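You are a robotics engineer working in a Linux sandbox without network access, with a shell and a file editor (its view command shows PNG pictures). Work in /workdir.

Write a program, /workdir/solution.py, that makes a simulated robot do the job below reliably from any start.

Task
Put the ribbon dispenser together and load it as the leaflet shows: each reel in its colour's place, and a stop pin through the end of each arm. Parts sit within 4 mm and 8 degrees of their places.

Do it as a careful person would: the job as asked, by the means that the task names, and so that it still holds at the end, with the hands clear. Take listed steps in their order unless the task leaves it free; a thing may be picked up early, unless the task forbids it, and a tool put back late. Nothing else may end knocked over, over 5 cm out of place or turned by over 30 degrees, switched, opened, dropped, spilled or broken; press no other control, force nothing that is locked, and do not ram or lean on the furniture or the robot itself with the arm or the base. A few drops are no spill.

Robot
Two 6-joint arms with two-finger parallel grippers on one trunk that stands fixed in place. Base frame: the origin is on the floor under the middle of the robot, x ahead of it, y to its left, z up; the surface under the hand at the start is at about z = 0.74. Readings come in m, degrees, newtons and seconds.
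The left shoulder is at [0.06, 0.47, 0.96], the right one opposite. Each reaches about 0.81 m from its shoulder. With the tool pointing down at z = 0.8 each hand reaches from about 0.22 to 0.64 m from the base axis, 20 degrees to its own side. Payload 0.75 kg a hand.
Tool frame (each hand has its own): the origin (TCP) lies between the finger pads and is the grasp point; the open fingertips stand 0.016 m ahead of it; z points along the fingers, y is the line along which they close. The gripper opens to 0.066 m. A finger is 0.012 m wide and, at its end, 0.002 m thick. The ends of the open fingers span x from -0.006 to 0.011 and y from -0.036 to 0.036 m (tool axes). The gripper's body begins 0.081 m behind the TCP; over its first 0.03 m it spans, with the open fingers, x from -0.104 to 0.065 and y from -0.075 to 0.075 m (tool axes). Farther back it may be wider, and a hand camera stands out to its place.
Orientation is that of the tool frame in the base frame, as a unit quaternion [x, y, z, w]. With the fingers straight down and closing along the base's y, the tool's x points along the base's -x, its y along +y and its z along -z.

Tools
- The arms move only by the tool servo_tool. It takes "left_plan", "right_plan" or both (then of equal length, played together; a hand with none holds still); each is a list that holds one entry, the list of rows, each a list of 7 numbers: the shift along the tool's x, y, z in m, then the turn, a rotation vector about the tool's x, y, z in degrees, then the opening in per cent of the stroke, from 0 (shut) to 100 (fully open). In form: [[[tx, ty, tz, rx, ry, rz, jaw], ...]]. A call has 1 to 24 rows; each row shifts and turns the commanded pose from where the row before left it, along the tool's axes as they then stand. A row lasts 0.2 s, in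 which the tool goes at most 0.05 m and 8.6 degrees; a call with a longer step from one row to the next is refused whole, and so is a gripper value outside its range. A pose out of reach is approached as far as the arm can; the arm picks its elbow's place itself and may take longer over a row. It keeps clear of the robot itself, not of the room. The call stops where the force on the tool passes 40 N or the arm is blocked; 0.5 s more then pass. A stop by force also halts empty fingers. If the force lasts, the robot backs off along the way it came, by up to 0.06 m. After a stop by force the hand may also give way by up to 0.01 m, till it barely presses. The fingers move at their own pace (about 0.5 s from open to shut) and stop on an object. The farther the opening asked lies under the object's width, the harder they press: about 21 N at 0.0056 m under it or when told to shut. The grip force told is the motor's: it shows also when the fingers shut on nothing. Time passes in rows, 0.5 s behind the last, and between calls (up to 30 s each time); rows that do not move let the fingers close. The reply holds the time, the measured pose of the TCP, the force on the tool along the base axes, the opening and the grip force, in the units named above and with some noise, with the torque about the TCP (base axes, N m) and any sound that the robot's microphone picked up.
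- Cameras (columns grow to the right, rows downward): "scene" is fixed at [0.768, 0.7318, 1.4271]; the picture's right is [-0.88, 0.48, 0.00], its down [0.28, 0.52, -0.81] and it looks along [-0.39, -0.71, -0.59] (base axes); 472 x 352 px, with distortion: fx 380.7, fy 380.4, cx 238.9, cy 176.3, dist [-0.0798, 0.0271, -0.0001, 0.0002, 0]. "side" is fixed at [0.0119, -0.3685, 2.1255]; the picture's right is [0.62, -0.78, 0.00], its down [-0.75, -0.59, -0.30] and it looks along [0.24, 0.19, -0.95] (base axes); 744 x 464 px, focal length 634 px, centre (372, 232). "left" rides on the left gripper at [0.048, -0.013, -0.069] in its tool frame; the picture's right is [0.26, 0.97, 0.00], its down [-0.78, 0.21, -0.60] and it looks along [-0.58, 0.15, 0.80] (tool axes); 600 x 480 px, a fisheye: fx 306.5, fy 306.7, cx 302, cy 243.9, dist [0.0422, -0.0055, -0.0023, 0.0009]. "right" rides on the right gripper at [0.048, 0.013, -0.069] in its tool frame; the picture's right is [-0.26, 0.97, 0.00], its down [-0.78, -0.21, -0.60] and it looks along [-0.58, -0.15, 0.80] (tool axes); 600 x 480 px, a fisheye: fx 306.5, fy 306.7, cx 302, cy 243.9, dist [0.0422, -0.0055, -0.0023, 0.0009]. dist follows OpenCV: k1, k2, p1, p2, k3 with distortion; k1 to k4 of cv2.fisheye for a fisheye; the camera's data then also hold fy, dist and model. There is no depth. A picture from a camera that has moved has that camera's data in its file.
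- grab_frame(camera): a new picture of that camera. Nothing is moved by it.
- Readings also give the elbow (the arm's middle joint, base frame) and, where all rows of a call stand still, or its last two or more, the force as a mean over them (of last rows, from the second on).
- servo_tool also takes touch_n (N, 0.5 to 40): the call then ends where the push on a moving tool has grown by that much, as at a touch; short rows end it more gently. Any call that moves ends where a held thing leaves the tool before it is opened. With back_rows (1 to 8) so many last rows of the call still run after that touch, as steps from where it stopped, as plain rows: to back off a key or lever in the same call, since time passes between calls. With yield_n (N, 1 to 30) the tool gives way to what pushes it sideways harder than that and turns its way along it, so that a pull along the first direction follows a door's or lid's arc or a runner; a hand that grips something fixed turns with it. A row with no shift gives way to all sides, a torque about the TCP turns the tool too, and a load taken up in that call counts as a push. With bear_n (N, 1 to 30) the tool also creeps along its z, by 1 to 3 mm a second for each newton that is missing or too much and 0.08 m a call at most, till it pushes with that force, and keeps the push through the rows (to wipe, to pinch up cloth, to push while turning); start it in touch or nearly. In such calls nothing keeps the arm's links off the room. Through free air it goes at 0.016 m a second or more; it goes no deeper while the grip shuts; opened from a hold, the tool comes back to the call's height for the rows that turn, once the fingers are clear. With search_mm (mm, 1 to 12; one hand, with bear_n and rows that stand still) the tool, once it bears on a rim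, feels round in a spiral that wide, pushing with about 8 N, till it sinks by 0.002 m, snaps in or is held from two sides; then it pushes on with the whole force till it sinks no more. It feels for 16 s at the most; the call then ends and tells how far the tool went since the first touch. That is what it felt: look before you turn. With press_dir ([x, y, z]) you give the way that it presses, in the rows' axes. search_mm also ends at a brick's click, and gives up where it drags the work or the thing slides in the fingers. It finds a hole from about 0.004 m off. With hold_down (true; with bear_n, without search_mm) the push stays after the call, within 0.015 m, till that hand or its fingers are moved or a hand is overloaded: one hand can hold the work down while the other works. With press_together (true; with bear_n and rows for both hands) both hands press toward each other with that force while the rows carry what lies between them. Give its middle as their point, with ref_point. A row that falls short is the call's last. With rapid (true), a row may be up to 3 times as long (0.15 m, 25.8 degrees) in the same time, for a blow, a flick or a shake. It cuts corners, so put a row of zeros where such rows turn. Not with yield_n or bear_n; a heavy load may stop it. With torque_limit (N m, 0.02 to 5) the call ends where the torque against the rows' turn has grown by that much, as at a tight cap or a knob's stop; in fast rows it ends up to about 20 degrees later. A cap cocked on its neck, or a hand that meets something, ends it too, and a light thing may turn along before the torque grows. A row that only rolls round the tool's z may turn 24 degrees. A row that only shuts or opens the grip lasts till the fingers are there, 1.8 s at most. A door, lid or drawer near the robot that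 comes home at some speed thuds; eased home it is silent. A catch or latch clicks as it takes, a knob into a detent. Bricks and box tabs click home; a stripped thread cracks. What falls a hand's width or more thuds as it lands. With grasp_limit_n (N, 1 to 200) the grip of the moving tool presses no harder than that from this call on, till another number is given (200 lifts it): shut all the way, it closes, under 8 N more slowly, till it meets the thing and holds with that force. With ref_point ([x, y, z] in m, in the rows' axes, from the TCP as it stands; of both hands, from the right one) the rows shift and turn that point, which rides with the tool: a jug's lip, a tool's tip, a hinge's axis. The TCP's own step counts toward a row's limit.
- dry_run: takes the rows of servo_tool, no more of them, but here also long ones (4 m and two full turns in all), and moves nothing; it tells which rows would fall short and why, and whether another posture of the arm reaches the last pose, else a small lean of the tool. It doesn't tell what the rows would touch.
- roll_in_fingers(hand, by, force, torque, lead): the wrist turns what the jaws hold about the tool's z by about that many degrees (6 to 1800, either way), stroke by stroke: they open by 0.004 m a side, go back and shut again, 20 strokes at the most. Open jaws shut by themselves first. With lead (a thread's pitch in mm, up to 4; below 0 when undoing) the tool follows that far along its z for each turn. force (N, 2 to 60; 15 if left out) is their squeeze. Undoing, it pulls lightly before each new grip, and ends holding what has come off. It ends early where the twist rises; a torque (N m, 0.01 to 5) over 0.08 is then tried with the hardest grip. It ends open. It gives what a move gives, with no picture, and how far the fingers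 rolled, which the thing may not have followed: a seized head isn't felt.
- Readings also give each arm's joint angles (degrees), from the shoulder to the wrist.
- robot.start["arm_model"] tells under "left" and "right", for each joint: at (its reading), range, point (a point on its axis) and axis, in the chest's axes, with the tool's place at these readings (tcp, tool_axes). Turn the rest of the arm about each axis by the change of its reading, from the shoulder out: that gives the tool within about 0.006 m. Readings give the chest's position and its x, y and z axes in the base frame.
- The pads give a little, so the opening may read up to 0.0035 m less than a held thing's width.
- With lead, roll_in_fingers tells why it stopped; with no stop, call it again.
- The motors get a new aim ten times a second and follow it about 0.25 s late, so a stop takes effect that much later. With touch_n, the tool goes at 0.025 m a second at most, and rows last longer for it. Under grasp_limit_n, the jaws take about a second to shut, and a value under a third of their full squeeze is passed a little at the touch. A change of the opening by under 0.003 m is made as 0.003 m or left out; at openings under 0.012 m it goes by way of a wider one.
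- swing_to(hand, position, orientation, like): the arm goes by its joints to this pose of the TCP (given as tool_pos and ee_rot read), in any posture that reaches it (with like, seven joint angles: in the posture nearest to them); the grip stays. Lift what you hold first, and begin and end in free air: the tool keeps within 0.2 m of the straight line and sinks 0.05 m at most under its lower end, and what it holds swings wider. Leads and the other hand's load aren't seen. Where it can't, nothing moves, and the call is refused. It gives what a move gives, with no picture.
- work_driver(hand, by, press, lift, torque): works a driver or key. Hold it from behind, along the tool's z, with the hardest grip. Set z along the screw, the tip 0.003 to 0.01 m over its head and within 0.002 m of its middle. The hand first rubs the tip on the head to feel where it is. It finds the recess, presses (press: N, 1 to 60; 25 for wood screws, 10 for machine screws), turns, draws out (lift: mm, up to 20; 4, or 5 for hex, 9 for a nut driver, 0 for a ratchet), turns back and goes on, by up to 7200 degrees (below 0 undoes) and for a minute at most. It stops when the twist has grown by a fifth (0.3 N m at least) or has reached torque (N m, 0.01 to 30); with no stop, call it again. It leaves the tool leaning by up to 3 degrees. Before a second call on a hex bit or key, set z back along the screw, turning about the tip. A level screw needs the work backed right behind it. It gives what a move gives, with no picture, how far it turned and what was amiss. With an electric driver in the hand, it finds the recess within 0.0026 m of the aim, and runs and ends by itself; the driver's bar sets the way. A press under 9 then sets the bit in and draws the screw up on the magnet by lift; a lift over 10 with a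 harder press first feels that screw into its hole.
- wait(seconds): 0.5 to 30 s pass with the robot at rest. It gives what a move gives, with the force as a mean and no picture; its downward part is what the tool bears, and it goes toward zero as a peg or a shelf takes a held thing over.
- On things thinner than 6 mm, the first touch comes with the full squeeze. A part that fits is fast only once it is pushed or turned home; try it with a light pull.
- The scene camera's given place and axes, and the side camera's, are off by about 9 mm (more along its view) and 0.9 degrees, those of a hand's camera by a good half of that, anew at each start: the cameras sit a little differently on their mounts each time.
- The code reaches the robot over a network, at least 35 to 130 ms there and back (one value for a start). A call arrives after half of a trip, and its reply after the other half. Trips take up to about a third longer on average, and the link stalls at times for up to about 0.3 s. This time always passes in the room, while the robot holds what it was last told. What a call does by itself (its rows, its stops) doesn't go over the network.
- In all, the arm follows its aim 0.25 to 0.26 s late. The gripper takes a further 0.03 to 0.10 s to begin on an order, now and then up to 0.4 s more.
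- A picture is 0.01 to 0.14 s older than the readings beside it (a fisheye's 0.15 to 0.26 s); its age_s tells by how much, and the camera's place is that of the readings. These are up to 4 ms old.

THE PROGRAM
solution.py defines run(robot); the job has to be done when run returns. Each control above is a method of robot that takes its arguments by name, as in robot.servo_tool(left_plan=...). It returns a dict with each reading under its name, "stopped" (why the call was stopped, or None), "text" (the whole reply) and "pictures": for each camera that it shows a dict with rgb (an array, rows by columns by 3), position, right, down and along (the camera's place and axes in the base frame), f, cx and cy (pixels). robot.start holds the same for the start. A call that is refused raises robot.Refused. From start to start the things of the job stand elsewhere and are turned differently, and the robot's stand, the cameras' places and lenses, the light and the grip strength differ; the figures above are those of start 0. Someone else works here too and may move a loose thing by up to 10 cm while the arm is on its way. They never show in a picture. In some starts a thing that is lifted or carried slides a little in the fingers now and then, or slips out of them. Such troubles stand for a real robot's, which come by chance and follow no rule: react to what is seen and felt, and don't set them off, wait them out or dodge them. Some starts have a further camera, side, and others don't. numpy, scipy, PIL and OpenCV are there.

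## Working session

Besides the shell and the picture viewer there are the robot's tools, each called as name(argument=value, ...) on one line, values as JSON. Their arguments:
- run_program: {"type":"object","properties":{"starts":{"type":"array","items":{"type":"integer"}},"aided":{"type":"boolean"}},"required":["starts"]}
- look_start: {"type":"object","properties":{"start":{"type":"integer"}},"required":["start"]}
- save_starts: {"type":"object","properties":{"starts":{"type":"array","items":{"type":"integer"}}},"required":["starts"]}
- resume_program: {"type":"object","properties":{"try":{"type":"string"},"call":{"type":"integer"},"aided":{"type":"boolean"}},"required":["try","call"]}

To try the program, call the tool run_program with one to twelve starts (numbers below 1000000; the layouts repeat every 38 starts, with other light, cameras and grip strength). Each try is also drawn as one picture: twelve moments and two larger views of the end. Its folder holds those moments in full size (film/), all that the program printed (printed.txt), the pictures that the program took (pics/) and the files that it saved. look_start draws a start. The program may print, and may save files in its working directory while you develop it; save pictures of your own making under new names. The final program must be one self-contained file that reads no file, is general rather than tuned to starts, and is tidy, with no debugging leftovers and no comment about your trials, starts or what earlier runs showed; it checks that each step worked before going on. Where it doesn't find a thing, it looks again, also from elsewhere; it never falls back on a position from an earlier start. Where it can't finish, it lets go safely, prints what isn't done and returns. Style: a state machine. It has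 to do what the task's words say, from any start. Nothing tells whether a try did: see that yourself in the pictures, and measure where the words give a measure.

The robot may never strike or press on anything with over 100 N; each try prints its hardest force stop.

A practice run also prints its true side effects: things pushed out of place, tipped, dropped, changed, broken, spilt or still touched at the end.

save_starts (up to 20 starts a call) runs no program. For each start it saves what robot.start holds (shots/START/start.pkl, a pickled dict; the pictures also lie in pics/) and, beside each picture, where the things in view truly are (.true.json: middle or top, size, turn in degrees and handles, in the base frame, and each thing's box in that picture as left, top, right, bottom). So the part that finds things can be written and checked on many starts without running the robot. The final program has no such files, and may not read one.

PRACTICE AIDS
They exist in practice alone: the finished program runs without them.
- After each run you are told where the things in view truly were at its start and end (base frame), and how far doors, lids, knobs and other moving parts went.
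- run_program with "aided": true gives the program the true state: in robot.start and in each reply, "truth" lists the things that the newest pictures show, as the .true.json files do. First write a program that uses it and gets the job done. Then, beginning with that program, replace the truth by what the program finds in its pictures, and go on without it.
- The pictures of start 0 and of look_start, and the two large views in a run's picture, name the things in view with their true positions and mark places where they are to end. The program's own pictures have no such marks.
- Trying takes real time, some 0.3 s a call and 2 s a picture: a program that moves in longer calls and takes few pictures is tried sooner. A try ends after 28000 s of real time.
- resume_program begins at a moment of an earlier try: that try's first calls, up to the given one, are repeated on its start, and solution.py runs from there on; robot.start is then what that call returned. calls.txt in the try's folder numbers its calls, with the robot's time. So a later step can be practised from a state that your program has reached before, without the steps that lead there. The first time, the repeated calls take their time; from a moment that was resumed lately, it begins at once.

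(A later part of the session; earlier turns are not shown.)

```bash
cd /workdir && cat src/e_finding.py
```

```text
# ---------------------------------------------------------------- finding things

# Each ribbon's red, green and blue as shares of those of the white hub beside it.
RIBBONS = {'red': (0.98, 0.16, 0.20), 'orange': (1.02, 0.51, 0.06), 'yellow': (1.05, 0.94, 0.24),
           'green': (0.16, 0.52, 0.21), 'blue': (0.20, 0.42, 0.81), 'purple': (0.53, 0.27, 0.77),
           'pink': (1.07, 0.72, 0.84), 'cream': (1.03, 1.00, 0.85), 'teal': (0.12, 0.63, 0.62),
           'brown': (0.46, 0.28, 0.14)}
PINS = ['first pin', 'second pin', 'third pin', 'fourth pin']


class Chart:
    """A view redrawn as the map of a level plane: rows run along x, columns along y."""
    ORIGIN, SIZE = np.array([0.14, -0.66]), np.array([0.72, 1.32])

    def __init__(self, world, view, level, step):
        self.step, camera = step, world.pose(world.camera[view.hand])
        x, y = np.meshgrid(*(start + np.arange(0, size, step) for start, size in zip(self.ORIGIN, self.SIZE)),
                           indexing='ij')
        self.sights = apply(inverse(camera), np.dstack([x, y, np.full_like(x, level)])).astype(np.float32)
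        pixels = view.project(self.sights)
        self.rgb = view.sample(view.rgb, pixels).astype(np.float32) + 1
        coarse = self.sights[::3, ::3]
        hidden = world.screens(view.hand, parts=False).hide(coarse.reshape(-1, 3)).reshape(coarse.shape[:2])
        self.seen = view.inside(pixels) & ~hidden.repeat(3, 0).repeat(3, 1)[:x.shape[0], :x.shape[1]]
        self.seen &= np.hypot(x - camera[0, 3], y - camera[1, 3]) < 1.4 * (camera[2, 3] - level)

    def mean(self, image, inner, outer):
        """The mean of an image over a ring about each place."""
        n = int(outer / self.step)
        r = np.hypot(*np.mgrid[-n:n + 1, -n:n + 1]) * self.step
        mask = ((r >= inner) & (r <= outer)).astype(np.float32)
        return cv2.filter2D(image.astype(np.float32), -1, mask / mask.sum())

    def peaks(self, score, least, apart):
        """The cells where a score is over least and the highest within a distance, best first."""
        top = (score > least) & (score == ndimage.maximum_filter(score, int(2 * apart / self.step) + 1))
        return [tuple(cell) for cell in np.argwhere(top)[np.argsort(-score[top])]]


def spot_reels(world, view):
    """Lines of sight to white hubs with a dark bore."""
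    chart = Chart(world, view, BOARD_TOP + REEL_WIDTH, 0.002)
    white = chart.rgb.min(2)
    hub, square, bright, seen = (chart.mean(image, 0.008, 0.0135)
                                 for image in (white, white ** 2, chart.rgb.max(2), chart.seen))
    score = 1 - (chart.mean(white, 0, 0.003) + 2 * np.sqrt(np.abs(square - hub ** 2)) + bright - hub) / hub
    return [chart.sights[cell] for cell in chart.peaks(score * (seen > 0.99), 0.05, 0.02)[:14]]


def spot_pins(world, view):
    """Lines of sight to small red spots."""
    chart = Chart(world, view, BOARD_TOP + PIN_HEAD / 2, 0.002)
    red = (chart.rgb[..., 0] > 2 * chart.rgb[..., 1:].max(2)) & (chart.rgb[..., 0] > 40)
    score = chart.mean(red, 0, 0.008) - 3 * chart.mean(red, 0.018, 0.03)
    return [chart.sights[cell] for cell in chart.peaks(score * (chart.mean(chart.seen, 0, 0.03) > 0.8), 0.25, 0.02)[:10]]


def match_slab(chart, votes, shape, least):
    """The cells and yaws at which a slab's outline best parts the votes for its colour from those against."""
    grid = np.dstack([*np.mgrid[-45:46, -45:46] * chart.step, np.zeros((91, 91))])
    yaws, scores = rad(np.arange(-90, 90, 2)), []
    for yaw in yaws:
        beyond = (np.abs(apply(turn(-Z * yaw), grid)[..., :2]) - shape.half).max(2)
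        inside, around = beyond < 0, (beyond >= 0) & (beyond < 0.025)
        stencil = (0.65 * inside / inside.sum() - 0.35 * around / around.sum()).astype(np.float32)
        scores.append(cv2.filter2D(votes.astype(np.float32), -1, stencil, borderType=cv2.BORDER_CONSTANT))
    scores = np.array(scores)
    return [((i, j), yaws[scores[:, i, j].argmax()]) for i, j in chart.peaks(scores.max(0), least, 0.15)]


def spot_foot(world, view, white):
    """Lines of sight to the middle of the brown foot, each with its yaw."""
    chart = Chart(world, view, FOOT_TOP, 0.005)
    red, green, blue = np.log(chart.rgb / white).transpose(2, 0, 1)
    brown = (red - green > 0.24) & (red - green < 0.6) & (red - blue > 0.5)
    return [(chart.sights[cell], yaw) for cell, yaw in match_slab(chart, chart.seen * np.where(brown, 1, -0.6), FOOT, 0.3)]


def spot_boards(world, views, whites):
    """Poses of the blue-grey boards on the yellowish table, from several views at once."""
    votes, count = 0.0, 0.01
    for view in views:
        world.begin(view)
        chart = Chart(world, view, BOARD_TOP, 0.005)
        red, _, blue = np.log(chart.rgb / whites.get(view.hand, 255)).transpose(2, 0, 1)
        seen = chart.seen & (blue > -1.5)
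        votes, count = votes + seen * np.clip((blue - red + 0.06) / 0.12, -1, 1), count + seen
    return [standing(*(chart.ORIGIN + chart.step * np.array(cell)), BOARD_TOP, yaw)
            for cell, yaw in match_slab(chart, votes / count, BOARD, 0.3)]


def spot_upright(world, views, white):
    """Likely places (x, y, yaw) of the standing upright, from its edges in several views at once."""
    lines = [straight([-0.9 * end, y + s * ROD_RADIUS, z], [0.9 * end, y + s * ROD_RADIUS, z], 6, Z, Z)
             for y, z, _, end in RODS.values() for s in (1, -1)]
    for x in (-PLATE_HALF, PLATE_HALF):
        lines += [straight([x, -0.058, 0.0645], [x, 0.032, 0.1075], 5, Z, Z),
                  straight([x, 0.072, 0.02], [x, 0.072, 0.09], 3, Z, Z),
                  straight([x, -0.072, 0.01], [x, -0.072, 0.04], 2, Z, Z)]
    samples, sheets = np.vstack(lines).astype(np.float32), []
    for view in views:
        red, green, blue = np.log((cv2.blur(view.rgb, (3, 3)) + 1.0) / white).transpose(2, 0, 1)
        wood = ((red - blue > 0.2) & (red - green < 0.3) & (red > -1.3)).astype(np.uint8)
        shown = cv2.erode((red > -1.3).astype(np.uint8), np.ones((9, 9))) * view.inside(np.indices(view.size).T)
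        back = inverse(world.tool_at(view.hand, view.joints) @ world.camera[view.hand].pose).astype(np.float32)
        sheets.append((view, back, shown, shown * cv2.dilate(wood, np.ones((5, 5)))))

    def merit(places, blur):
        turns = Rotation.from_rotvec(places[:, 2:] * Z).as_matrix().astype(np.float32).transpose(0, 2, 1)
        points = samples[:, :3] @ turns + np.c_[places[:, :2], np.full(len(places), 0.762)][:, None].astype(np.float32)
        tangents, total, count = samples[:, 3:6] @ turns, 0.0, 30.0
        for view, back, shown, gate in sheets:
            direction, v, u = view.cells(apply(back, points), tangents @ back[:3, :3].T)
            total += (view.ridge_maps(UPRIGHT, blur)[direction, v, u] * gate[v, u]).sum(1)
            count += shown[v, u].sum(1)
        return total / count

    places = np.mgrid[0.25:0.78:0.012, -0.05:0.56:0.012, 0:2 * np.pi:rad(10)].reshape(3, -1).T
    for blur, step, kept in ((5, 4, 1500), (3, 2, 300), (2, 1, 60), (1, 0, 60)):
        merits = np.concatenate([merit(batch, blur) for batch in np.array_split(places, len(places) // 4000 + 1)])
        best = places[np.argsort(-merits)[:kept]]
        places = np.repeat(best, 25, 0) + step * world.random.standard_normal((25 * kept, 3)) * [MM, MM, rad(0.8)]
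    distinct = []
    for place in best:
        if all(norm((place - other) * [1, 1, 0.1]) > 0.02 for other in distinct):
            distinct.append(place)
    return distinct[:4]


def reel_shades(view, T, screens):
    """The colours of the ribbon and the hub of a reel at T, or None if too little of its face shows."""
    face, shades = -np.sign(T[:3, 2] @ T[:3, 3]) * REEL_WIDTH / 2 * Z, []
    for radius in (0.022, 0.011):
        points = apply(T, face + radius * spokes(Z, 24))
        pixels = view.project(points)
        pixels = pixels[view.inside(pixels) & ~screens.hide(points)]
        if len(pixels) < 14:
            return None
        shades.append(np.median(view.sample(view.rgb, pixels[None])[0], axis=0) + 1)
    return shades


def ribbon_name(ribbon, hub):
    misses = {name: norm(ribbon / hub - shares) for name, shares in RIBBONS.items()}
    name = min(misses, key=misses.get)
    return name if misses[name] < 0.2 else None


class Scene:
    """The parts of the job: finds them in views and follows them from view to view."""

    def __init__(self, world):
        self.world, self.named, self.white, self.outcome = world, {}, {}, {}

    def known(self, name):
        return name in self.named and not self.named[name].lost

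    def slab_under(self, point):
        """The foot or the board that lies at a place, or None."""
        return next((part for part in self.world.parts if isinstance(part.shape, Slab) and not part.lost
                     and (np.abs(apply(inverse(self.world.pose(part)), point)[:2]) < part.shape.half).all()), None)

    def ground(self, point):
        slab = self.slab_under(point)
        return TABLE if slab is None else self.world.pose(slab)[2, 3]

    def meet(self, view, sight, level):
        """Where a line of sight meets a level."""
        camera = self.world.pose(self.world.camera[view.hand])
        way = camera[:3, :3] @ sight
        return camera[:3, 3] + way * (level - camera[2, 3]) / way[2]

    def candidate(self, view, shape, pose, doubt, flat=True):
        """The fit to a view of a part that may be at about this pose, flat on the ground or not."""
        prior = standing_doubt(shape, 30, 15) if flat else spread(20, np.array([15, 15, 0.1]))
        part = self.world.add(None, None, pose, prior, shape)
        fit = self.world.fit(view, part, doubt=doubt)
        fit.origin = shape, pose, prior
        self.world.discard(part)
        return fit

    def enrol(self, view, name, fit):
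        """Takes a candidate for the known part of its name or, if that can't be there, as its new place."""
        world, part, (shape, pose, prior) = self.world, self.named.get(name), fit.origin
        if part is None:
            part = self.named[name] = world.add(name, None, pose, prior, shape)
        elif not part.lost and (part.parent is not None or world.accept(world.fit(view, part, guess=fit.pose))):
            self.outcome[part] = True
            return
        world.put(part, None, shape.nearest(pose, part.pose), prior)
        self.outcome[part] = world.accept(world.fit(view, part, guess=fit.pose), 0.4)
        part.lost = not self.outcome[part]

    def explained(self, point, shape, distance):
        """Whether a part of this shape that was just seen lies near a point."""
        return any(part.shape is shape and self.outcome.get(part) and norm(self.world.pose(part)[:2, 3] - point[:2]) < distance
                   for part in self.world.parts)

    def name_reel(self, view, T):
        """The name of a reel at T in the camera's frame, if it has one, and the colour of its hub."""
        shades = reel_shades(view, T, self.world.screens(view.hand, parts=False))
        return (ribbon_name(*shades), shades[1]) if shades else (None, None)

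    def find_reels(self, view):
        """Fits a reel to each hub: flat or, if that fits badly and its colour is missing, leaning from an edge."""
        camera = inverse(self.world.pose(self.world.camera[view.hand]))
        for sight in spot_reels(self.world, view):
            point = self.meet(view, sight, BOARD_TOP + REEL_WIDTH)
            ground = self.ground(point) if all(self.known(hand + ' board') for hand in SIDE) else BOARD_TOP
            pose = shift(self.meet(view, sight, ground + REEL_WIDTH) - REEL_WIDTH / 2 * Z)
            name, _ = self.name_reel(view, camera @ pose)
            if name is None or self.explained(point, REEL, 0.03):
                continue
            fits = [self.candidate(view, REEL, pose, spread(np.array([2, 2, 1]), 0.3))]
            if fits[0].support < 0.75 and not self.known(name):
                hub = shift(self.meet(view, sight, BOARD_TOP + 0.018))
                tilts = [0 * Z] + [rad(tilt) * heading(k * np.pi / 4) for tilt in (22, 42) for k in range(8)]
                fits += [self.candidate(view, REEL, hub @ turn(tilt) @ shift(-REEL_WIDTH / 2 * Z),
                                        spread(np.array([3, 3, 6]), np.array([7, 7, 0.1])), False) for tilt in tilts]
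            merits = [(fit.support - 0.12 * (k > 0)) * (fit.evidence >= 12) for k, fit in enumerate(fits)]
            if max(merits) > 0.66:
                fit = fits[np.argmax(merits)]
                name, white = self.name_reel(view, fit.pose)
                if name is not None:
                    self.white[view.hand] = white
                    self.enrol(view, name, fit)

    def find_foot(self, view):
        if view.hand in self.white and not self.outcome.get(self.named.get('foot')):
            for sight, yaw in spot_foot(self.world, view, self.white[view.hand]):
                pose = standing(*self.meet(view, sight, FOOT_TOP), yaw)
                fit = self.candidate(view, FOOT, pose, spread(np.array([6, 6, 1]), np.array([0.3, 0.3, 2])))
                if fit.support > 0.78 and fit.evidence > 11:
                    return self.enrol(view, 'foot', fit)

    def find_boards(self, views):
        for pose in spot_boards(self.world, views, self.white):
            name = 'left board' if pose[1, 3] > 0 else 'right board'
            if name not in self.named:
                self.named[name] = self.world.add(name, None, pose, spread(3, 1), BOARD)

    def find_pins(self, view):
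        """Looks for the pins that are missing; they stand in the right board."""
        if all(map(self.known, PINS)) or not self.known('right board'):
            return
        for sight in spot_pins(self.world, view):
            point = self.meet(view, sight, BOARD_TOP + PIN_HEAD / 2) - PIN_HEAD / 2 * Z
            taken = any(part.shape in (PIN, REEL) and not part.lost and
                        norm(self.world.pose(part)[:3, 3] - point) < part.shape.radius + 0.005 for part in self.world.parts)
            names = [name for name in PINS if not self.known(name)]
            if names and not taken and self.slab_under(point) is self.named['right board']:
                fit = self.candidate(view, PIN, shift(point), spread(np.array([2, 2, 1]), 0.3))
                if fit.support > 0.45 and fit.evidence >= 10:
                    self.enrol(view, names[0], fit)

    def find_upright(self, views):
        """Looks for the upright in several views of one camera; it stands on the table or in a board's slot."""
        world, white = self.world, self.white.get(views[0].hand)
        for x, y, yaw in spot_upright(world, views, white) if white is not None else ():
            level = TABLE + TENON_DEPTH + (0.004 if self.ground([x, y, 0]) > TABLE else 0)
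            part = world.add('upright', None, standing(x, y, level, yaw), standing_doubt(UPRIGHT, 3, 2), UPRIGHT)
            votes = []
            for view in views:
                world.begin(view)
                votes.append(world.observe(view, part))
            if votes.count(True) > max(1, votes.count(False)):
                if 'upright' in self.named:
                    world.discard(self.named['upright'])
                self.named['upright'] = part
                return
            world.discard(part)

    def follow(self, view):
        """Fits the parts near the camera whose places are sure enough not to be mixed up, the foot first."""
        world, camera = self.world, self.world.camera[view.hand]
        distances = {part: norm(world.pose(part, camera)[:3, 3]) for part in world.parts}
        for part in sorted(distances, key=lambda part: (part.shape is not FOOT, distances[part])):
            if (not part.lost and part.shape is not BOARD and self.outcome.get(part) is None
                    and distances[part] < (0.3 if part.shape is PIN else 0.5)
                    and np.trace(world.doubt(part, camera)[:3, :3]) < 0.011 ** 2):
                self.outcome[part] = world.observe(view, part, 0.72)

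    def lock_on(self, view, part):
        """The best fit of a part that may have slid on the table or in the fingers."""
        world, best = self.world, None
        for mm, degrees, cost in ((0.1, 0.1, 0), (1.5, 1.5, 0.1), (5, 5, 0.18), (13, 12, 0.24)):
            slip = sliding(mm, degrees * (not part.shape.round))
            if part.parent is not None:
                into = adjoint(inverse(part.pose))
                slip = into @ spread(mm * np.array([1, 0.15, 1]), degrees * np.array([0.25, 1, 0.25])) @ into.T
            world.loosen(part, slip)
            fit = world.fit(view, part)
            world.loosen(part, -slip)
            merit = fit.support * (fit.surprise < 20) * (fit.evidence >= 6) - cost
            if best is None or merit > best[0]:
                best = merit, fit, slip
            if best[0] > 0.8 - cost:
                break
        world.loosen(part, best[2])
        return best[1]

    def refit(self, view, part):
        """Fits a part that is needed now. Gives whether it was seen; the foot vouches for the upright in it."""
        world, parent = self.world, part.parent
        if parent not in world.parts:
            self.outcome[part] = world.accept(self.lock_on(view, part))
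            return bool(self.outcome[part])
        vouched = parent.shape is FOOT and (self.outcome.get(parent) or self.refit(view, parent))
        self.outcome[part] = world.observe(view, part) or None
        return bool(vouched or self.outcome[part])

    def scan(self, view):
        """Follows what is known in a view, and looks for what is new or has been moved."""
        self.outcome = {}
        self.follow(view)
        self.find_reels(view)
        self.find_foot(view)
        self.follow(view)
        self.find_pins(view)

    def review(self, views):
        """Looks in several views at once for those of the boards and the upright that are missing, then for pins."""
        if not all(self.known(hand + ' board') for hand in SIDE):
            self.find_boards(views)
        own = [view for view in views if view.hand == views[0].hand]
        if not self.known('upright') and self.known('left board') and len(own) > 2:
            self.find_upright(own)
        for view in views:
            self.world.begin(view)
            self.find_pins(view)
```

```bash
cd /workdir && sed -n 1,360p src/g_job.py
```

```text
# ---------------------------------------------------------------- the job

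# The leaflet's steps after the upright: the part, its rod, the side as seen from the front, and how many
# reels lie between it and the plate.
STEPS = [('cream', 'upper', -1, 0), ('teal', 'upper', 1, 0), ('pink', 'upper', -1, 1), ('brown', 'upper', 1, 1),
         ('first pin', 'upper', -1, 2), ('second pin', 'upper', 1, 2),
         ('yellow', 'lower', -1, 0), ('green', 'lower', 1, 0), ('orange', 'lower', -1, 1), ('blue', 'lower', 1, 1),
         ('red', 'lower', -1, 2), ('purple', 'lower', 1, 2), ('third pin', 'lower', -1, 3), ('fourth pin', 'lower', 1, 3)]
HAND_FOR = {-1: 'left', 1: 'right'}
DOWN = frame(0 * Z, -Z, Y)
# Where the left hand looks from (x, y, z, tilt, yaw); the right hand's poses mirror these.
LOOKOUTS = [(0.30, 0.30, 1.03, -10, 0), (0.45, 0.32, 1.02, -15, 15), (0.50, 0.22, 1.02, -5, -50),
            (0.38, 0.08, 1.02, -10, -10)]
PARK = (0.25, 0.42, 1.05, 0, -20)


def lookout(hand, x, y, z, tilt, yaw):
    return standing(x, SIDE[hand] * y, z, SIDE[hand] * rad(yaw)) @ turn(-Y * rad(tilt)) @ DOWN


def leaning(position, lean, toward, roll=0.0):
    """A tool pose that points down, leaning toward a heading; without roll, its camera is underneath."""
    return standing(*position, toward) @ turn(-Y * lean) @ DOWN @ turn(Z * roll)


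def reel_hold(tilt=rad(30)):
    """The tool's pose on a reel: across it, tilted; at 30 degrees its camera looks down the bore."""
    return leaning([0, 0, 0.001], tilt, 0, np.pi) @ shift([-0.004, 0, -0.010])


def pin_hold(lean, height):
    """The tool's pose on a pin: its fingertips end at a height on the head, and its camera sees the shaft."""
    return leaning([0, 0, height], lean, 0) @ shift([-0.005, 0, -0.016])


REEL_HOLD = reel_hold()


def backed(T, distance):
    return T @ shift(-distance * Z)


def raised(T, distance):
    return shift(distance * Z) @ T


def slide(start, end):
    """The poses of a flat thing that is first shifted and then turned."""
    middle = standing(*end[:3, 3], yaw_of(start))
    return line(start, middle, 0.012) + line(middle, end, 0.012, rad(5))


def probe(attempt, pitch):
    """Where to try next after some misses: twice in the middle, then along a spiral round it."""
    return pitch * np.sqrt(max(attempt - 1, 0)) * heading(2.4 * attempt)


def choose(options, merit, complaint):
    """The option of the highest merit; options that can't be done have a merit of minus infinity."""
    merits = [merit(*option) for option in options]
    if max(merits, default=-np.inf) == -np.inf:
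        raise Trouble(complaint)
    return options[int(np.argmax(merits))]


class Job:
    """The state machine. Each state is a method that gives the name of the next, or raises Trouble."""

    def __init__(self, robot):
        self.world = World()
        self.rig, self.scene = Rig(robot, self.world), Scene(self.world)
        self.arms, self.state, self.site, self.step = self.rig.arms, 'survey', None, 0
        self.placed, self.visits, self.failures = set(), Counter(), Counter()

    def advance(self):
        """Runs the present state. A state that is entered too often for one step ends the job."""
        state, ending = self.state, self.state in ('give_up', 'finish')
        self.visits[self.step, state] += 1
        if self.visits[self.step, state] > (3 if ending else 40 if state in ('decide', 'recover') else 10):
            self.state = {'give_up': 'finish', 'finish': None}.get(state, 'give_up')
            return
        try:
            self.state = getattr(self, state)()
        except Trouble as trouble:
            log('TROUBLE', state, self.step, trouble)
            self.failures[self.step, state] += 1
            self.state = state if ending else 'put_down' if self.failures[self.step, state] % 4 == 0 else 'recover'

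    # ------------------------------------------------------------ what comes next

    def undone(self):
        """The parts that are not in their places yet."""
        return [name for name in ['upright'] + [step[0] for step in STEPS] if name not in self.placed]

    def missing(self):
        """The parts that are still needed and whose place is not known."""
        names = ['left board', 'right board'] * (self.site is None) + ['foot', 'upright'] + self.undone()
        return [name for name in names if not self.scene.known(name)]

    def holder(self, part):
        return next((hand for hand in SIDE if part.parent is self.world.tool[hand]), None)

    def decide(self):
        if self.missing():
            return 'search'
        if self.site is None:
            self.lay_out()
        upright = self.part('upright')
        if upright.parent is not self.part('foot'):
            return 'seat_upright' if self.holder(upright) else 'place_foot'
        self.placed.add('upright')
        if not self.undone():
            return 'inspect'
        self.step = [step[0] for step in STEPS].index(self.undone()[0])
        name, _, side, _ = STEPS[self.step]
        part = self.part(name)
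        if part.parent is None:
            return 'take_pin' if part.shape is PIN else 'take_reel'
        if part.parent is upright:
            return 'press_pin' if part.shape is PIN else 'push_reel'
        return 'fit_pin' if part.shape is PIN else 'thread_reel' if self.holder(part) == HAND_FOR[side] else 'hand_over'

    def recover(self):
        for arm in self.arms.values():
            arm.leave()
        return 'decide'

    def put_down(self):
        """Stands what a hand holds on a free spot of its board, to take it anew. A pin can't stand and is kept."""
        for hand, arm in self.arms.items():
            arm.leave()
            if self.world.load(hand) is not None and self.world.load(hand).shape is not PIN:
                self.set_down(hand)
        return 'decide'

    def set_down(self, hand):
        arm, part, room = self.arms[hand], self.world.load(hand), Room(self.world, hand)
        board, height = self.where(hand + ' board'), -part.shape.corners[:, 2].min()

        def merit(place):
            T = place @ inverse(part.pose)
            ease = self.ease(hand, raised(T, 0.04), T)
            return ease if ease == -np.inf else ease + 100 * min(room.gap(arm.reach(raised(T, 0.015))), 0.014)

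        spots = itertools.product(np.linspace(-0.1, 0.1, 5), (-0.07, 0, 0.07), rad(np.arange(0, 360, 30)))
        place, = choose([(board @ standing(x, y, height, spin),) for x, y, spin in spots], merit, 'no free spot')
        T = place @ inverse(part.pose)
        arm.travel(raised(T, 0.04))
        arm.mark_exit(Z, 0.01)
        arm.glide(T, step=0.004, free=False)
        self.world.put(part, None, place, standing_doubt(part.shape, 4, 3))
        arm.grip(STROKE)
        arm.leave()

    def give_up(self):
        for hand, arm in self.arms.items():
            arm.leave()
            if self.world.load(hand) is not None:
                self.set_down(hand)
        return 'finish'

    def finish(self):
        for hand in SIDE:
            self.park(hand)

    # ------------------------------------------------------------ looking

    def part(self, name):
        if not self.scene.known(name):
            raise Trouble(f'the {name} has not been found')
        return self.scene.named[name]

    def where(self, name):
        return self.world.pose(self.part(name))

    def glance(self, hand, *names):
        """Takes a picture and follows what it shows. Gives those of the named parts that it does not show."""
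        view = self.rig.view(hand)
        self.scene.outcome = {}
        parts = [self.part(name) for name in names]
        unseen = [part for part in parts if not self.scene.refit(view, part)]
        self.scene.follow(view)
        return unseen

    def look(self, hand, *names):
        """Checks that the named parts are where they should be. One that isn't, and isn't held, has to be sought."""
        for part in self.glance(hand, *names):
            sought = part.parent if part.shape is UPRIGHT and part.parent in self.world.parts else part
            sought.lost = self.holder(part) is None
            raise Trouble(f'the {part.name} does not show where it should be')

    def stir(self, pressed=False):
        """Takes in that the foot may have been shoved, and that the upright may rock in it, more so while pressed."""
        foot, upright = self.part('foot'), self.part('upright')
        self.world.loosen(foot, sliding(2, 1))
        if upright.parent is foot:
            self.world.put(upright, foot, np.eye(4), spread(0.15, np.array([0.2, 1.2 if pressed else 0.4, 0.15])))

    def park(self, hand):
        arm, T = self.arms[hand], lookout(hand, *PARK)
        if norm((arm.pose - T)[:3, 3]) > 0.03:
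            arm.travel(T)

    def vantage(self, hand, points, side, distance):
        """A tool pose in which a hand's camera sees some points well, from about the given side, or None."""
        mount, room, target = self.world.camera[hand].pose, Room(self.world, hand, STROKE), np.mean(points, axis=0)
        sight = inverse(frame(mount[:3, 3], [-0.2, 0.1 * SIDE[hand], 1], Y))
        options = []
        for swing, rise, roll, further in itertools.product(rad(np.arange(-60, 61, 15)), rad([-15, 0, 12, 25, 40]),
                                                            rad([0, 45, -45, 180]), (0, 0.04, 0.09)):
            camera = leaning(target, angle_between(side, Z) - rise, bearing(-side) + swing, roll)
            options.append((-abs(swing) / 2 - abs(rise) - (rise < 0) - abs(roll) / 20 - 6 * further,
                            backed(camera, distance + further) @ sight))
        for _, T in sorted(options, key=lambda option: -option[0] - self.ease(hand, option[1])):
            joints = self.world.joints_for(hand, T, rad(5))
            if joints is not None and room.gap(joints) > 0.025:
                screens = self.world.screens(hand, camera=T @ mount)
                if not screens.hide(apply(inverse(T @ mount), points)).any():
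                    return T

    def watch(self, hand, points, side, distance=0.15):
        T = self.vantage(hand, points, side, distance)
        if T is None:
            raise Trouble(f'the {hand} camera has no place to look from')
        self.arms[hand].opening = STROKE
        self.arms[hand].travel(T)

    def ease(self, hand, *poses):
        """How far the arm stays from its limits in some poses, up to a comfortable margin."""
        joints = [self.world.joints_for(hand, T, rad(5)) for T in poses]
        if any(q is None for q in joints) or np.abs(np.diff(joints, axis=0)).max(initial=0) > rad(200):
            return -np.inf
        return min(rad(25), *map(leeway, joints))

    def survey(self):
        self.park('right')
        views = []
        for hand in SIDE:
            for place, opening in zip(LOOKOUTS, (STROKE, STROKE, STROKE, 0.03)):
                self.arms[hand].opening = opening
                self.arms[hand].travel(lookout(hand, *place))
                views.append(self.rig.view(hand))
                self.world.observe_fingers(views[-1])
                self.scene.scan(views[-1])
            self.park(hand)
        self.scene.review(views)
        self.rig.take(self.rig.reply)
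        return 'decide'

    def search(self):
        """Looks for a missing part from above: where it was last seen or its like are, then farther and farther off."""
        name, world = self.missing()[0], self.world
        part = self.scene.named.get(name)
        likes = [part] if part else [self.part(pin) for pin in PINS if name in PINS and self.scene.known(pin)]
        start = np.mean([world.pose(like)[:2, 3] for like in likes] or [[0.5, 0.3]], axis=0)
        grid = np.mgrid[0.3:0.7:0.13, -0.48:0.5:0.16].reshape(2, -1).T + world.random.uniform(-0.04, 0.04, 2)
        views = {hand: [] for hand in SIDE}
        for place in [start] + sorted(grid, key=lambda place: norm(place - start)):
            hand = min(SIDE, key=lambda hand: (world.load(hand) is not None, -SIDE[hand] * place[1]))
            if world.load(OTHER[hand]) is None:
                self.park(OTHER[hand])
            height = max(0.79, world.pose(part)[2, 3] + 0.03 if part and part.parent else 0)
            side = unit(Z + 0.3 * unit((SHOULDER[hand] - [*place, 0]) * [1, 1, 0]))
            T = self.vantage(hand, [[*place, height]], side, 0.26 if name in ('upright', 'foot') else 0.2)
            if T is None:
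                continue
            self.arms[hand].opening = STROKE
            self.arms[hand].travel(T)
            views[hand].append(self.rig.view(hand))
            if part is not None and self.scene.refit(views[hand][-1], part):
                part.lost = False
            self.scene.scan(views[hand][-1])
            self.scene.review(views[hand][-4:])
            if self.scene.known(name):
                return 'decide'
        self.visits[self.step, 'search'] += 4
        raise Trouble(f'the {name} is nowhere to be seen')

    def inspect(self):
        """Sees that all pins are still home; they keep the reels in their places."""
        for side, hand in HAND_FOR.items():
            self.park(OTHER[hand])
            for k, (name, _, end, _) in enumerate(STEPS):
                if name in PINS and end == side:
                    self.step = k
                    self.placed.remove(name)
                    self.watch_socket(hand, 0.16)
                    self.look(hand, 'upright', name)
                    if not self.pin_home():
                        return 'decide'
                    self.placed.add(name)
        return 'finish'

    # ------------------------------------------------------------ the foot

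    def lay_out(self):
        """Fences the leaflet off, and picks a site for the foot between the boards, where both hands reach."""
        left, right = (self.where(hand + ' board') for hand in SIDE)
        self.world.fences = [solid(box([apply(right, [0.19, 0, 0])[0], -0.6, TABLE], [0.95, 0.05, 1.07]))]
        x = (apply(left, [-0.15, -0.12, 0])[0] + apply(right, [-0.15, 0.12, 0])[0]) / 2 + 0.075
        low, high = (apply(T, [x - T[0, 3], s * 0.12, 0])[1] + s * 0.143 for T, s in ((right, 1), (left, -1)))
        self.site = standing(x, np.clip(0.25 * (0.35 - x), low, high), FOOT_TOP, -np.pi / 2)

    def place_foot(self):
        """Slides and turns the foot on the table, with the fingertips in its slot, till the slot points at the robot."""
        foot, start = self.part('foot'), self.where('foot')
        goal = FOOT.nearest(self.site, start)
        far = norm((goal - start)[:2, 3]) > 0.015
        if not far and abs(wrap(yaw_of(goal) - yaw_of(start))) < rad(8):
            return 'take_upright'
        options = []
        for hand in SIDE:
            for lean, roll in itertools.product(rad([-10, 0, 10]), (0, np.pi)):
                hold = leaning([0, 0, -0.011], lean, 0, roll) @ shift([-0.0035, 0, -0.016])
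                options.append((1 - abs(lean), hand, 0.040, hold, goal))
            away = bearing(start[:3, 3] - SHOULDER[hand]) - yaw_of(start)
            for lean, roll in itertools.product(rad([15, 22, 30, 38]), rad([0, 90, -90]) if far else ()):
                hold = leaning([0, 0, -0.008], lean, away, roll) @ shift([-0.004, 0, -0.016])
                options.append((-lean / 2, hand, 0.0, hold, standing(*goal[:3, 3], yaw_of(start))))

        def merit(bonus, hand, _, hold, end):
            return bonus + self.ease(hand, *(raised(T @ hold, 0.03) for T in [start] + slide(start, end)))

        _, hand, opening, hold, end = choose(options, merit, 'the foot is out of reach')
        arm = self.arms[hand]
        self.park(OTHER[hand])
        arm.opening = 0.04
        arm.travel(raised(start @ hold, 0.04))
        arm.mark_exit(Z)
        self.look(hand, 'foot')
        arm.opening, start = opening, self.where('foot')
        arm.glide(raised(start @ hold, 0.018))
        arm.settle(raised(start @ hold, 0.018), mm=[1.5, 1.5, 3], degrees=3)
        arm.glide(start @ hold, step=0.004, free=False)
        self.stir()
        if arm.miss(start @ hold, np.eye(4))[2] > 0.006:
            raise Trouble('the fingers missed the slot')
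        beyond = end @ turn(Z * np.clip(wrap(yaw_of(end) - yaw_of(start)), -rad(4), rad(4)))
        arm.follow([arm.reach(T @ hold) for T in slide(start, beyond)], free=False)
        reached = arm.pose @ inverse(hold)
        self.world.put(foot, None, standing(*reached[:2, 3], FOOT_TOP, yaw_of(reached)),
                       standing_doubt(FOOT, 5, 3 if opening else 8))
        arm.leave()
        arm.opening = STROKE
        arm.travel(raised(arm.pose, 0.05))
        self.look(hand, 'foot')
        return 'place_foot'

    # ------------------------------------------------------------ the upright

    def seat(self):
        """Where the upright belongs: in the foot's slot, with its front toward the robot."""
        return FOOT.nearest(self.where('foot'), self.site)

    def take_upright(self):
        """Grips the plate from above. A hand that has to lean across it tips the plate its way as it closes."""
        arm, upright, point = self.arms['left'], self.part('upright'), np.array([0, 0.004, 0.070])
        start, seat, options = self.where('upright'), self.seat(), []
```

```bash
cd /workdir && sed -n 360,700p src/g_job.py
```

```text
        start, seat, options = self.where('upright'), self.seat(), []
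        for lean, across, roll in itertools.product(rad(np.arange(-20, 36, 5)), rad(np.arange(-30, 31, 5)), (0, np.pi)):
            options.append((-0.1 * abs(lean - rad(15)) - 2 * abs(across) - 0.02 * roll,
                            shift(point) @ turn(Y * across) @ shift(-point),
                            leaning(point, lean, np.pi / 2, roll) @ shift(-0.004 * X)))

        def merit(bonus, tip, hold):
            grasp = start @ tip @ hold
            return bonus + min(self.ease('left', backed(grasp, 0.07), grasp, raised(grasp, 0.03)),
                               self.ease('left', raised(seat @ hold, 0.04), seat @ hold))

        _, tip, hold = choose(options, merit, 'the upright is out of reach')
        self.park('right')
        arm.opening = STROKE
        arm.travel(backed(start @ tip @ hold, 0.07))
        arm.mark_exit(-arm.pose[:3, 2])
        self.look('left', 'upright')
        arm.glide(self.where('upright') @ tip @ hold)
        self.look('left', 'upright')
        arm.settle(self.where('upright') @ tip @ hold, mm=[3, 1, 3], degrees=2)
        self.close_on('left', upright, hold)
        arm.mark_exit(Z, 0.03)
        arm.leave()
        self.look('left', 'upright')
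        return 'seat_upright'

    def seat_upright(self):
        """Dips a corner of the tenon into the slot, slides it against two walls, straightens it and pushes it home."""
        arm, foot, upright = self.arms['left'], self.part('foot'), self.part('upright')
        mouth = shift([-PLATE_HALF, -0.03, 0])
        corner = shift(-TENON_DEPTH * Z) @ mouth

        def at(mm, sideways=0, forward=0):
            return (self.seat() @ mouth @ shift(np.array(mm) * MM) @ turn(rad([forward, -sideways, 0]))
                    @ inverse(upright.pose @ corner))

        def bear(T, force):
            arm.bear(T, self.seat()[:3, :3] @ force, (upright.pose @ corner)[:3, 3])
            self.stir()

        def depth():
            if upright in self.glance('right', 'foot', 'upright'):
                raise Trouble('the tenon does not show')
            log('==', tp(inverse(self.seat() @ mouth) @ self.world.pose(upright) @ corner), tp(self.seat())[[0, 1, 5]])
            return -(inverse(self.seat()) @ self.world.pose(upright) @ corner)[2, 3]

        arm.travel(at([4, 7, 15], 5, 5))
        self.watch('right', apply(self.seat(), box([0.0095, -0.03, 0.001], [0.0096, 0.03, 0.015])), unit([-0.7, -0.7, 0.5]))
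        self.look('right', 'foot', 'upright')
        arm.mark_exit(Z)
        arm.glide(at([5, 7, 3], 5, 5), step=0.003)
        arm.settle(at([5, 7, 3], 5, 5), mm=[1.2, 2, 1.5], degrees=[1, 1, 0.7], point=upright.pose @ corner)
        bear(at([5, 7, -1.2], 5, 5), [0, 0, -3])
        bear(at([0, 7, -3], 5, 5), [-1.5, 0, -3])
        if depth() < 0.002:
            raise Trouble('the tenon missed its slot')
        bear(at([0, 7, -4.6], 0, 5), [0, 0, -3])
        bear(at([0, 0, -5.5], 0, 5), [0, -1.5, -3])
        depth()
        bear(at([0, 0, -9]), [0, -1, -4])
        bear(at([0, 0, -20]), [0, 0, -6])
        if depth() < 0.01:
            raise Trouble('the tenon has jammed')
        bear(at([0, 0, -20]), [0, 0, -20])
        bear(at([0, 0, -20]), [0, 0, 0])
        if depth() < TENON_DEPTH - 0.0015:
            raise Trouble('the tenon does not go home')
        self.world.reframe(foot, inverse(foot.pose) @ self.seat())
        self.world.put(upright, foot, np.eye(4), spread(0.15, 0.2))
        arm.grip(0.04)
        arm.mark_exit(-arm.pose[:3, 2], 0.06)
        arm.leave()
        self.stir()
        self.look('right', 'upright')
        return 'decide'

    # ------------------------------------------------------------ picking up

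    def take(self, name, hands, hold, opening):
        """Picks a reel or a pin up, by the first of the hands that reaches it."""
        part = self.part(name)
        rooms = {hand: Room(self.world, hand, opening, ignore=[part], alone=True) for hand in hands}

        def grasp(spin):
            return shift(self.where(name)[:3, 3]) @ turn(Z * spin) @ hold

        def merit(hand, spin):
            T, arm = grasp(spin), self.arms[hand]
            ease = self.ease(hand, raised(T, 0.05), T)
            if ease == -np.inf or rooms[hand].gap(arm.reach(T)) < 0.002:
                return -np.inf
            gap = rooms[hand].gap(arm.reach(raised(T, 0.012)))
            return ease + 40 * min(gap, 0.015) - 2 * hands.index(hand) - 0.05 * abs(arm.reach(T)[5])

        hand, spin = choose(list(itertools.product(hands, rad(np.arange(0, 360, 10)))), merit, f'the {name} is out of reach')
        arm = self.arms[hand]
        self.park(OTHER[hand])
        arm.opening = opening
        arm.travel(raised(grasp(spin), 0.05))
        arm.mark_exit(Z, -0.01)
        self.look(hand, name)
        arm.glide(raised(grasp(spin), 0.022))
        arm.settle(raised(grasp(spin), 0.022), mm=2.5, degrees=3)
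        arm.glide(grasp(spin), step=0.005)
        arm.settle(grasp(spin), mm=[1.2, 2, 1.2] if part.shape is REEL else 1.0, degrees=3, tries=5)
        self.close_on(hand, part, hold)
        arm.leave()
        self.look(hand, name)
        log('in hand', tp(hold @ part.pose), arm.width)

    def close_on(self, hand, part, hold):
        arm = self.arms[hand]
        opening = arm.opening
        arm.grip(0)
        if not -0.005 < arm.width - part.shape.girth < 0.002:
            arm.grip(opening)
            part.lost = part.parent is None
            raise Trouble(f'the fingers missed the {part.name}')
        self.world.put(part, arm.tool, inverse(hold), spread(2, np.array([2, 2, 0.1 if part.shape.round else 1])))

    # ------------------------------------------------------------ the reels

    def on_rod(self, out):
        """A frame on the present step's rod, in the upright's frame: some way out, z outward, y level."""
        _, rod, side, _ = STEPS[self.step]
        return frame([side * out, *RODS[rod][:2]], side * X, side * Y)

    def reel_home(self):
        """How far out on its rod the middle of the present step's reel belongs."""
        return PLATE_HALF + (STEPS[self.step][3] + 0.5) * REEL_WIDTH

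    def take_reel(self):
        name, _, side, _ = STEPS[self.step]
        self.take(name, [HAND_FOR[side], HAND_FOR[-side]], REEL_HOLD, STROKE)
        return 'decide'

    def hand_over(self):
        """Passes a reel to the hand on the side of its rod, which takes it from behind, a quarter turn further round."""
        name, _, side, _ = STEPS[self.step]
        reel, hand = self.part(name), HAND_FOR[side]
        taker, giver = self.arms[hand], self.arms[OTHER[hand]]
        options = []
        for x, spin, quarter in itertools.product((0.04, 0.08, 0.12), rad(np.arange(-90, 91, 15)), (1, -1)):
            place = frame([self.site[0, 3] + x, 0, 0.97], -SIDE[hand] * Y, SIDE[hand] * X) @ turn(Z * spin)
            options.append((place, turn(np.pi * Y) @ turn(Z * quarter * np.pi / 2) @ REEL_HOLD))

        def merit(place, hold):
            given, taken = place @ inverse(reel.pose), place @ hold
            return (min(self.ease(giver.hand, given), self.ease(hand, place @ shift(-0.05 * Z) @ hold, taken))
                    - 0.2 * (given[2, 2] + taken[2, 2]))

        place, hold = choose(options, merit, 'the hands can not meet')
        self.park(hand)
        giver.travel(place @ inverse(reel.pose))
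        taker.opening = STROKE
        taker.travel(self.where(name) @ shift(-0.05 * Z) @ hold)
        taker.mark_exit(-place[:3, 2])
        self.look(hand, name)
        taker.glide(self.where(name) @ shift(-0.022 * Z) @ hold)
        taker.settle(self.where(name) @ shift(-0.022 * Z) @ hold, mm=2, degrees=3)
        taker.glide(self.where(name) @ hold, step=0.005)
        taker.settle(self.where(name) @ hold, mm=1.5, degrees=3, tries=3)
        self.close_on(hand, reel, REEL_HOLD)
        taker.way_out = None
        giver.mark_exit(place[:3, 2], 0.05)
        giver.grip(STROKE)
        self.park(giver.hand)
        self.look(hand, name)
        log('in hand', tp(REEL_HOLD @ reel.pose))
        return 'thread_reel'

    def thread_reel(self):
        """Brings the reel down in front of its rod, which it hides from there, and slides it on as far as the hand can."""
        name, rod, side, _ = STEPS[self.step]
        reel, upright, hand = self.part(name), self.part('upright'), HAND_FOR[side]
        arm, start = self.arms[hand], RODS[rod][3] + REEL_WIDTH / 2

        def at(out, aside=0 * Z):
            return self.where('upright') @ self.on_rod(out) @ shift(aside) @ inverse(reel.pose)

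        def out():
            self.look(hand, name, 'upright')
            return side * self.world.pose(reel, upright)[0, 3]

        self.park(OTHER[hand])
        arm.travel(raised(at(start + 0.025), 0.07))
        out()
        arm.glide(at(start + 0.018))
        outward = side * self.where('upright')[:3, 0]
        arm.mark_exit(outward)
        for short in arm.line_up(lambda n: at(start + 0.003, probe(n, 0.0004)), -outward, reel.pose[:3, 3], 0.6, out):
            arm.run(0, short + 0.011)
            self.stir(pressed=True)
            reached = out()
            log('tried', tp(inverse(self.on_rod(start)) @ self.world.pose(reel, upright)))
            if reached < start - 0.004:
                break
            self.stir()
        else:
            raise Trouble(f'the {name} does not go onto its rod')
        arm.glide(at(max(self.reel_home() - 0.001, RODS[rod][3] - 0.06)), step=0.005, free=False)
        self.stir(pressed=True)
        self.world.put(reel, upright, self.on_rod(out()), spread(np.array([0.4, 0.4, 1.5]), np.array([1, 1, 0.1])))
        arm.grip(STROKE)
        arm.mark_exit(unit(2 * outward + Z), 0.045)
        arm.leave()
        self.stir()
        self.look(hand, 'upright', name)
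        return 'push_reel'

    def push_reel(self):
        """Pushes a reel that is not home along its rod, with the fingertips on either side of the rod."""
        name, _, side, _ = STEPS[self.step]
        reel, upright, hand = self.part(name), self.part('upright'), HAND_FOR[side]
        arm, home, out = self.arms[hand], self.reel_home(), side * reel.pose[0, 3]

        def at(out):
            return (self.where('upright') @ self.on_rod(out + REEL_WIDTH / 2) @ leaning(0 * Z, rad(50), 0, np.pi)
                    @ shift([0.001, 0, -0.016]))

        log('home?', round(home * 1000, 1), round(out * 1000, 1))
        if out < home + 0.002:
            self.placed.add(name)
            return 'decide'
        self.park(OTHER[hand])
        arm.opening = STROKE
        arm.travel(at(out + 0.025))
        arm.mark_exit(side * self.where('upright')[:3, 0], home - out + 0.005)
        arm.grip(0.026)
        arm.glide(at(home - 0.002), step=0.004, free=False)
        self.stir()
        self.world.put(reel, upright, self.on_rod(home), spread(np.array([0.4, 0.4, 2.5]), np.array([1, 1, 0.1])))
        arm.leave()
        self.look(hand, 'upright', name)
        return 'push_reel'

    # ------------------------------------------------------------ the pins

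    def socket(self):
        """The mouth of the present step's hole in the upright's frame; z points up and x to the robot's left."""
        _, rod, side, _ = STEPS[self.step]
        y, z, hole, _ = RODS[rod]
        return standing(side * hole, y, z + ROD_RADIUS, np.pi)

    def pin_tip(self):
        """Where the tip of the present step's pin is, from the mouth of its hole."""
        pin = self.world.pose(self.part(STEPS[self.step][0]), self.part('upright'))
        return apply(inverse(self.socket()) @ pin, -PIN_SHAFT * Z)

    def pin_home(self):
        return self.pin_tip()[2] < 0.003 - PIN_SHAFT

    def watch_socket(self, hand, distance):
        self.watch(hand, apply(self.where('upright') @ self.socket(), [[0.008 * SIDE[hand], 0, z] for z in (0.002, 0.03)]),
                   unit([-0.3, SIDE[hand], 0.6]), distance)

    def hold_for_pin(self):
        """Only the right hand reaches the pins. For a left end it leans over the reels and holds the pin high up."""
        home, side = self.where('upright') @ self.socket(), STEPS[self.step][2]

        def merit(lean, hold):
            return self.ease('right', raised(home @ hold, 0.04), home @ hold) - 0.6 * lean

        leans, height = (rad([25, 30]), 0.007) if side > 0 else (rad([28, 32, 36, 40, 44]), 0.010)
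        return choose([(lean, pin_hold(lean, height)) for lean in leans], merit, 'the hole is out of reach')[1]

    def take_pin(self):
        self.take(STEPS[self.step][0], ['right'], self.hold_for_pin(), 0.03)
        return 'fit_pin'

    def fit_pin(self):
        """Lowers the pin onto its hole, correcting the aim after each miss, and lets it go when it is in."""
        name, _, side, _ = STEPS[self.step]
        arm, pin, upright, socket = self.arms['right'], self.part(name), self.part('upright'), self.socket()

        def at(aside, height):
            return self.where('upright') @ socket @ shift(aside + (height + PIN_SHAFT) * Z) @ inverse(pin.pose)

        def tip():
            if side < 0:
                self.glance('right', name)
            self.look(HAND_FOR[side], 'upright', name)
            return self.pin_tip()

        self.park('left')
        arm.travel(at(0 * Z, 0.025))
        if side < 0:
            self.watch_socket('left', 0.12)
        tip()
        arm.mark_exit(Z)
        for short in arm.line_up(lambda n: at(probe(n, 0.0003), 0.0025), -Z, apply(pin.pose, -PIN_SHAFT * Z), 0.35, tip):
            arm.run(0, short + 0.006)
            self.stir(pressed=True)
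            reached = tip()
            log('tried', (reached * 1000).round(2))
            self.stir()
            if reached[2] < -0.0018 and norm(reached[:2]) < 0.002:
                break
        else:
            raise Trouble(f'the {name} does not go into its hole')
        arm.glide(at(0 * Z, 0.001 - PIN_SHAFT if side > 0 else -0.006), step=0.002, free=False)
        self.stir(pressed=True)
        if tip()[2] > -0.003:
            raise Trouble(f'the {name} has stuck')
        self.world.put(pin, upright, socket, spread(np.array([0.3, 0.3, 3]), np.array([1, 1, 0.1])))
        arm.grip(0.024)
        arm.mark_exit(unit(0.75 * Z - arm.pose[:3, 2]), 0.033)
        arm.leave()
        self.stir()
        tip()
        return 'press_pin'

    def press_pin(self):
        """Presses with the shut fingers on the head of a pin that has not dropped home."""
        name, _, side, _ = STEPS[self.step]
        if self.pin_home():
            self.placed.add(name)
            return 'decide'
        arm, pin, hold = self.arms['right'], self.part(name), self.hold_for_pin()
        tips = np.array([0.007, 0, 0.016])
        home = self.where('upright') @ self.socket() @ shift(PIN_HEAD * Z - apply(hold, tips)) @ hold
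        self.park('left')
        arm.opening = 0.0
        arm.travel(raised(home, 0.025))
        arm.mark_exit(Z)
        arm.bear(home, -3 * Z, tips)
        self.stir()
        self.world.put(pin, self.part('upright'), self.socket(), spread(np.array([0.3, 0.3, 3]), np.array([1, 1, 0.1])))
        self.park(OTHER[HAND_FOR[side]])
        self.watch_socket(HAND_FOR[side], 0.16)
        self.look(HAND_FOR[side], 'upright', name)
        return 'press_pin'


def run(robot):
    job = Job(robot)
    while job.state is not None:
        job.advance()
    print('Not in place: ' + ', '.join(job.undone()) + '.' if job.undone() else 'The dispenser is built and loaded.')
```

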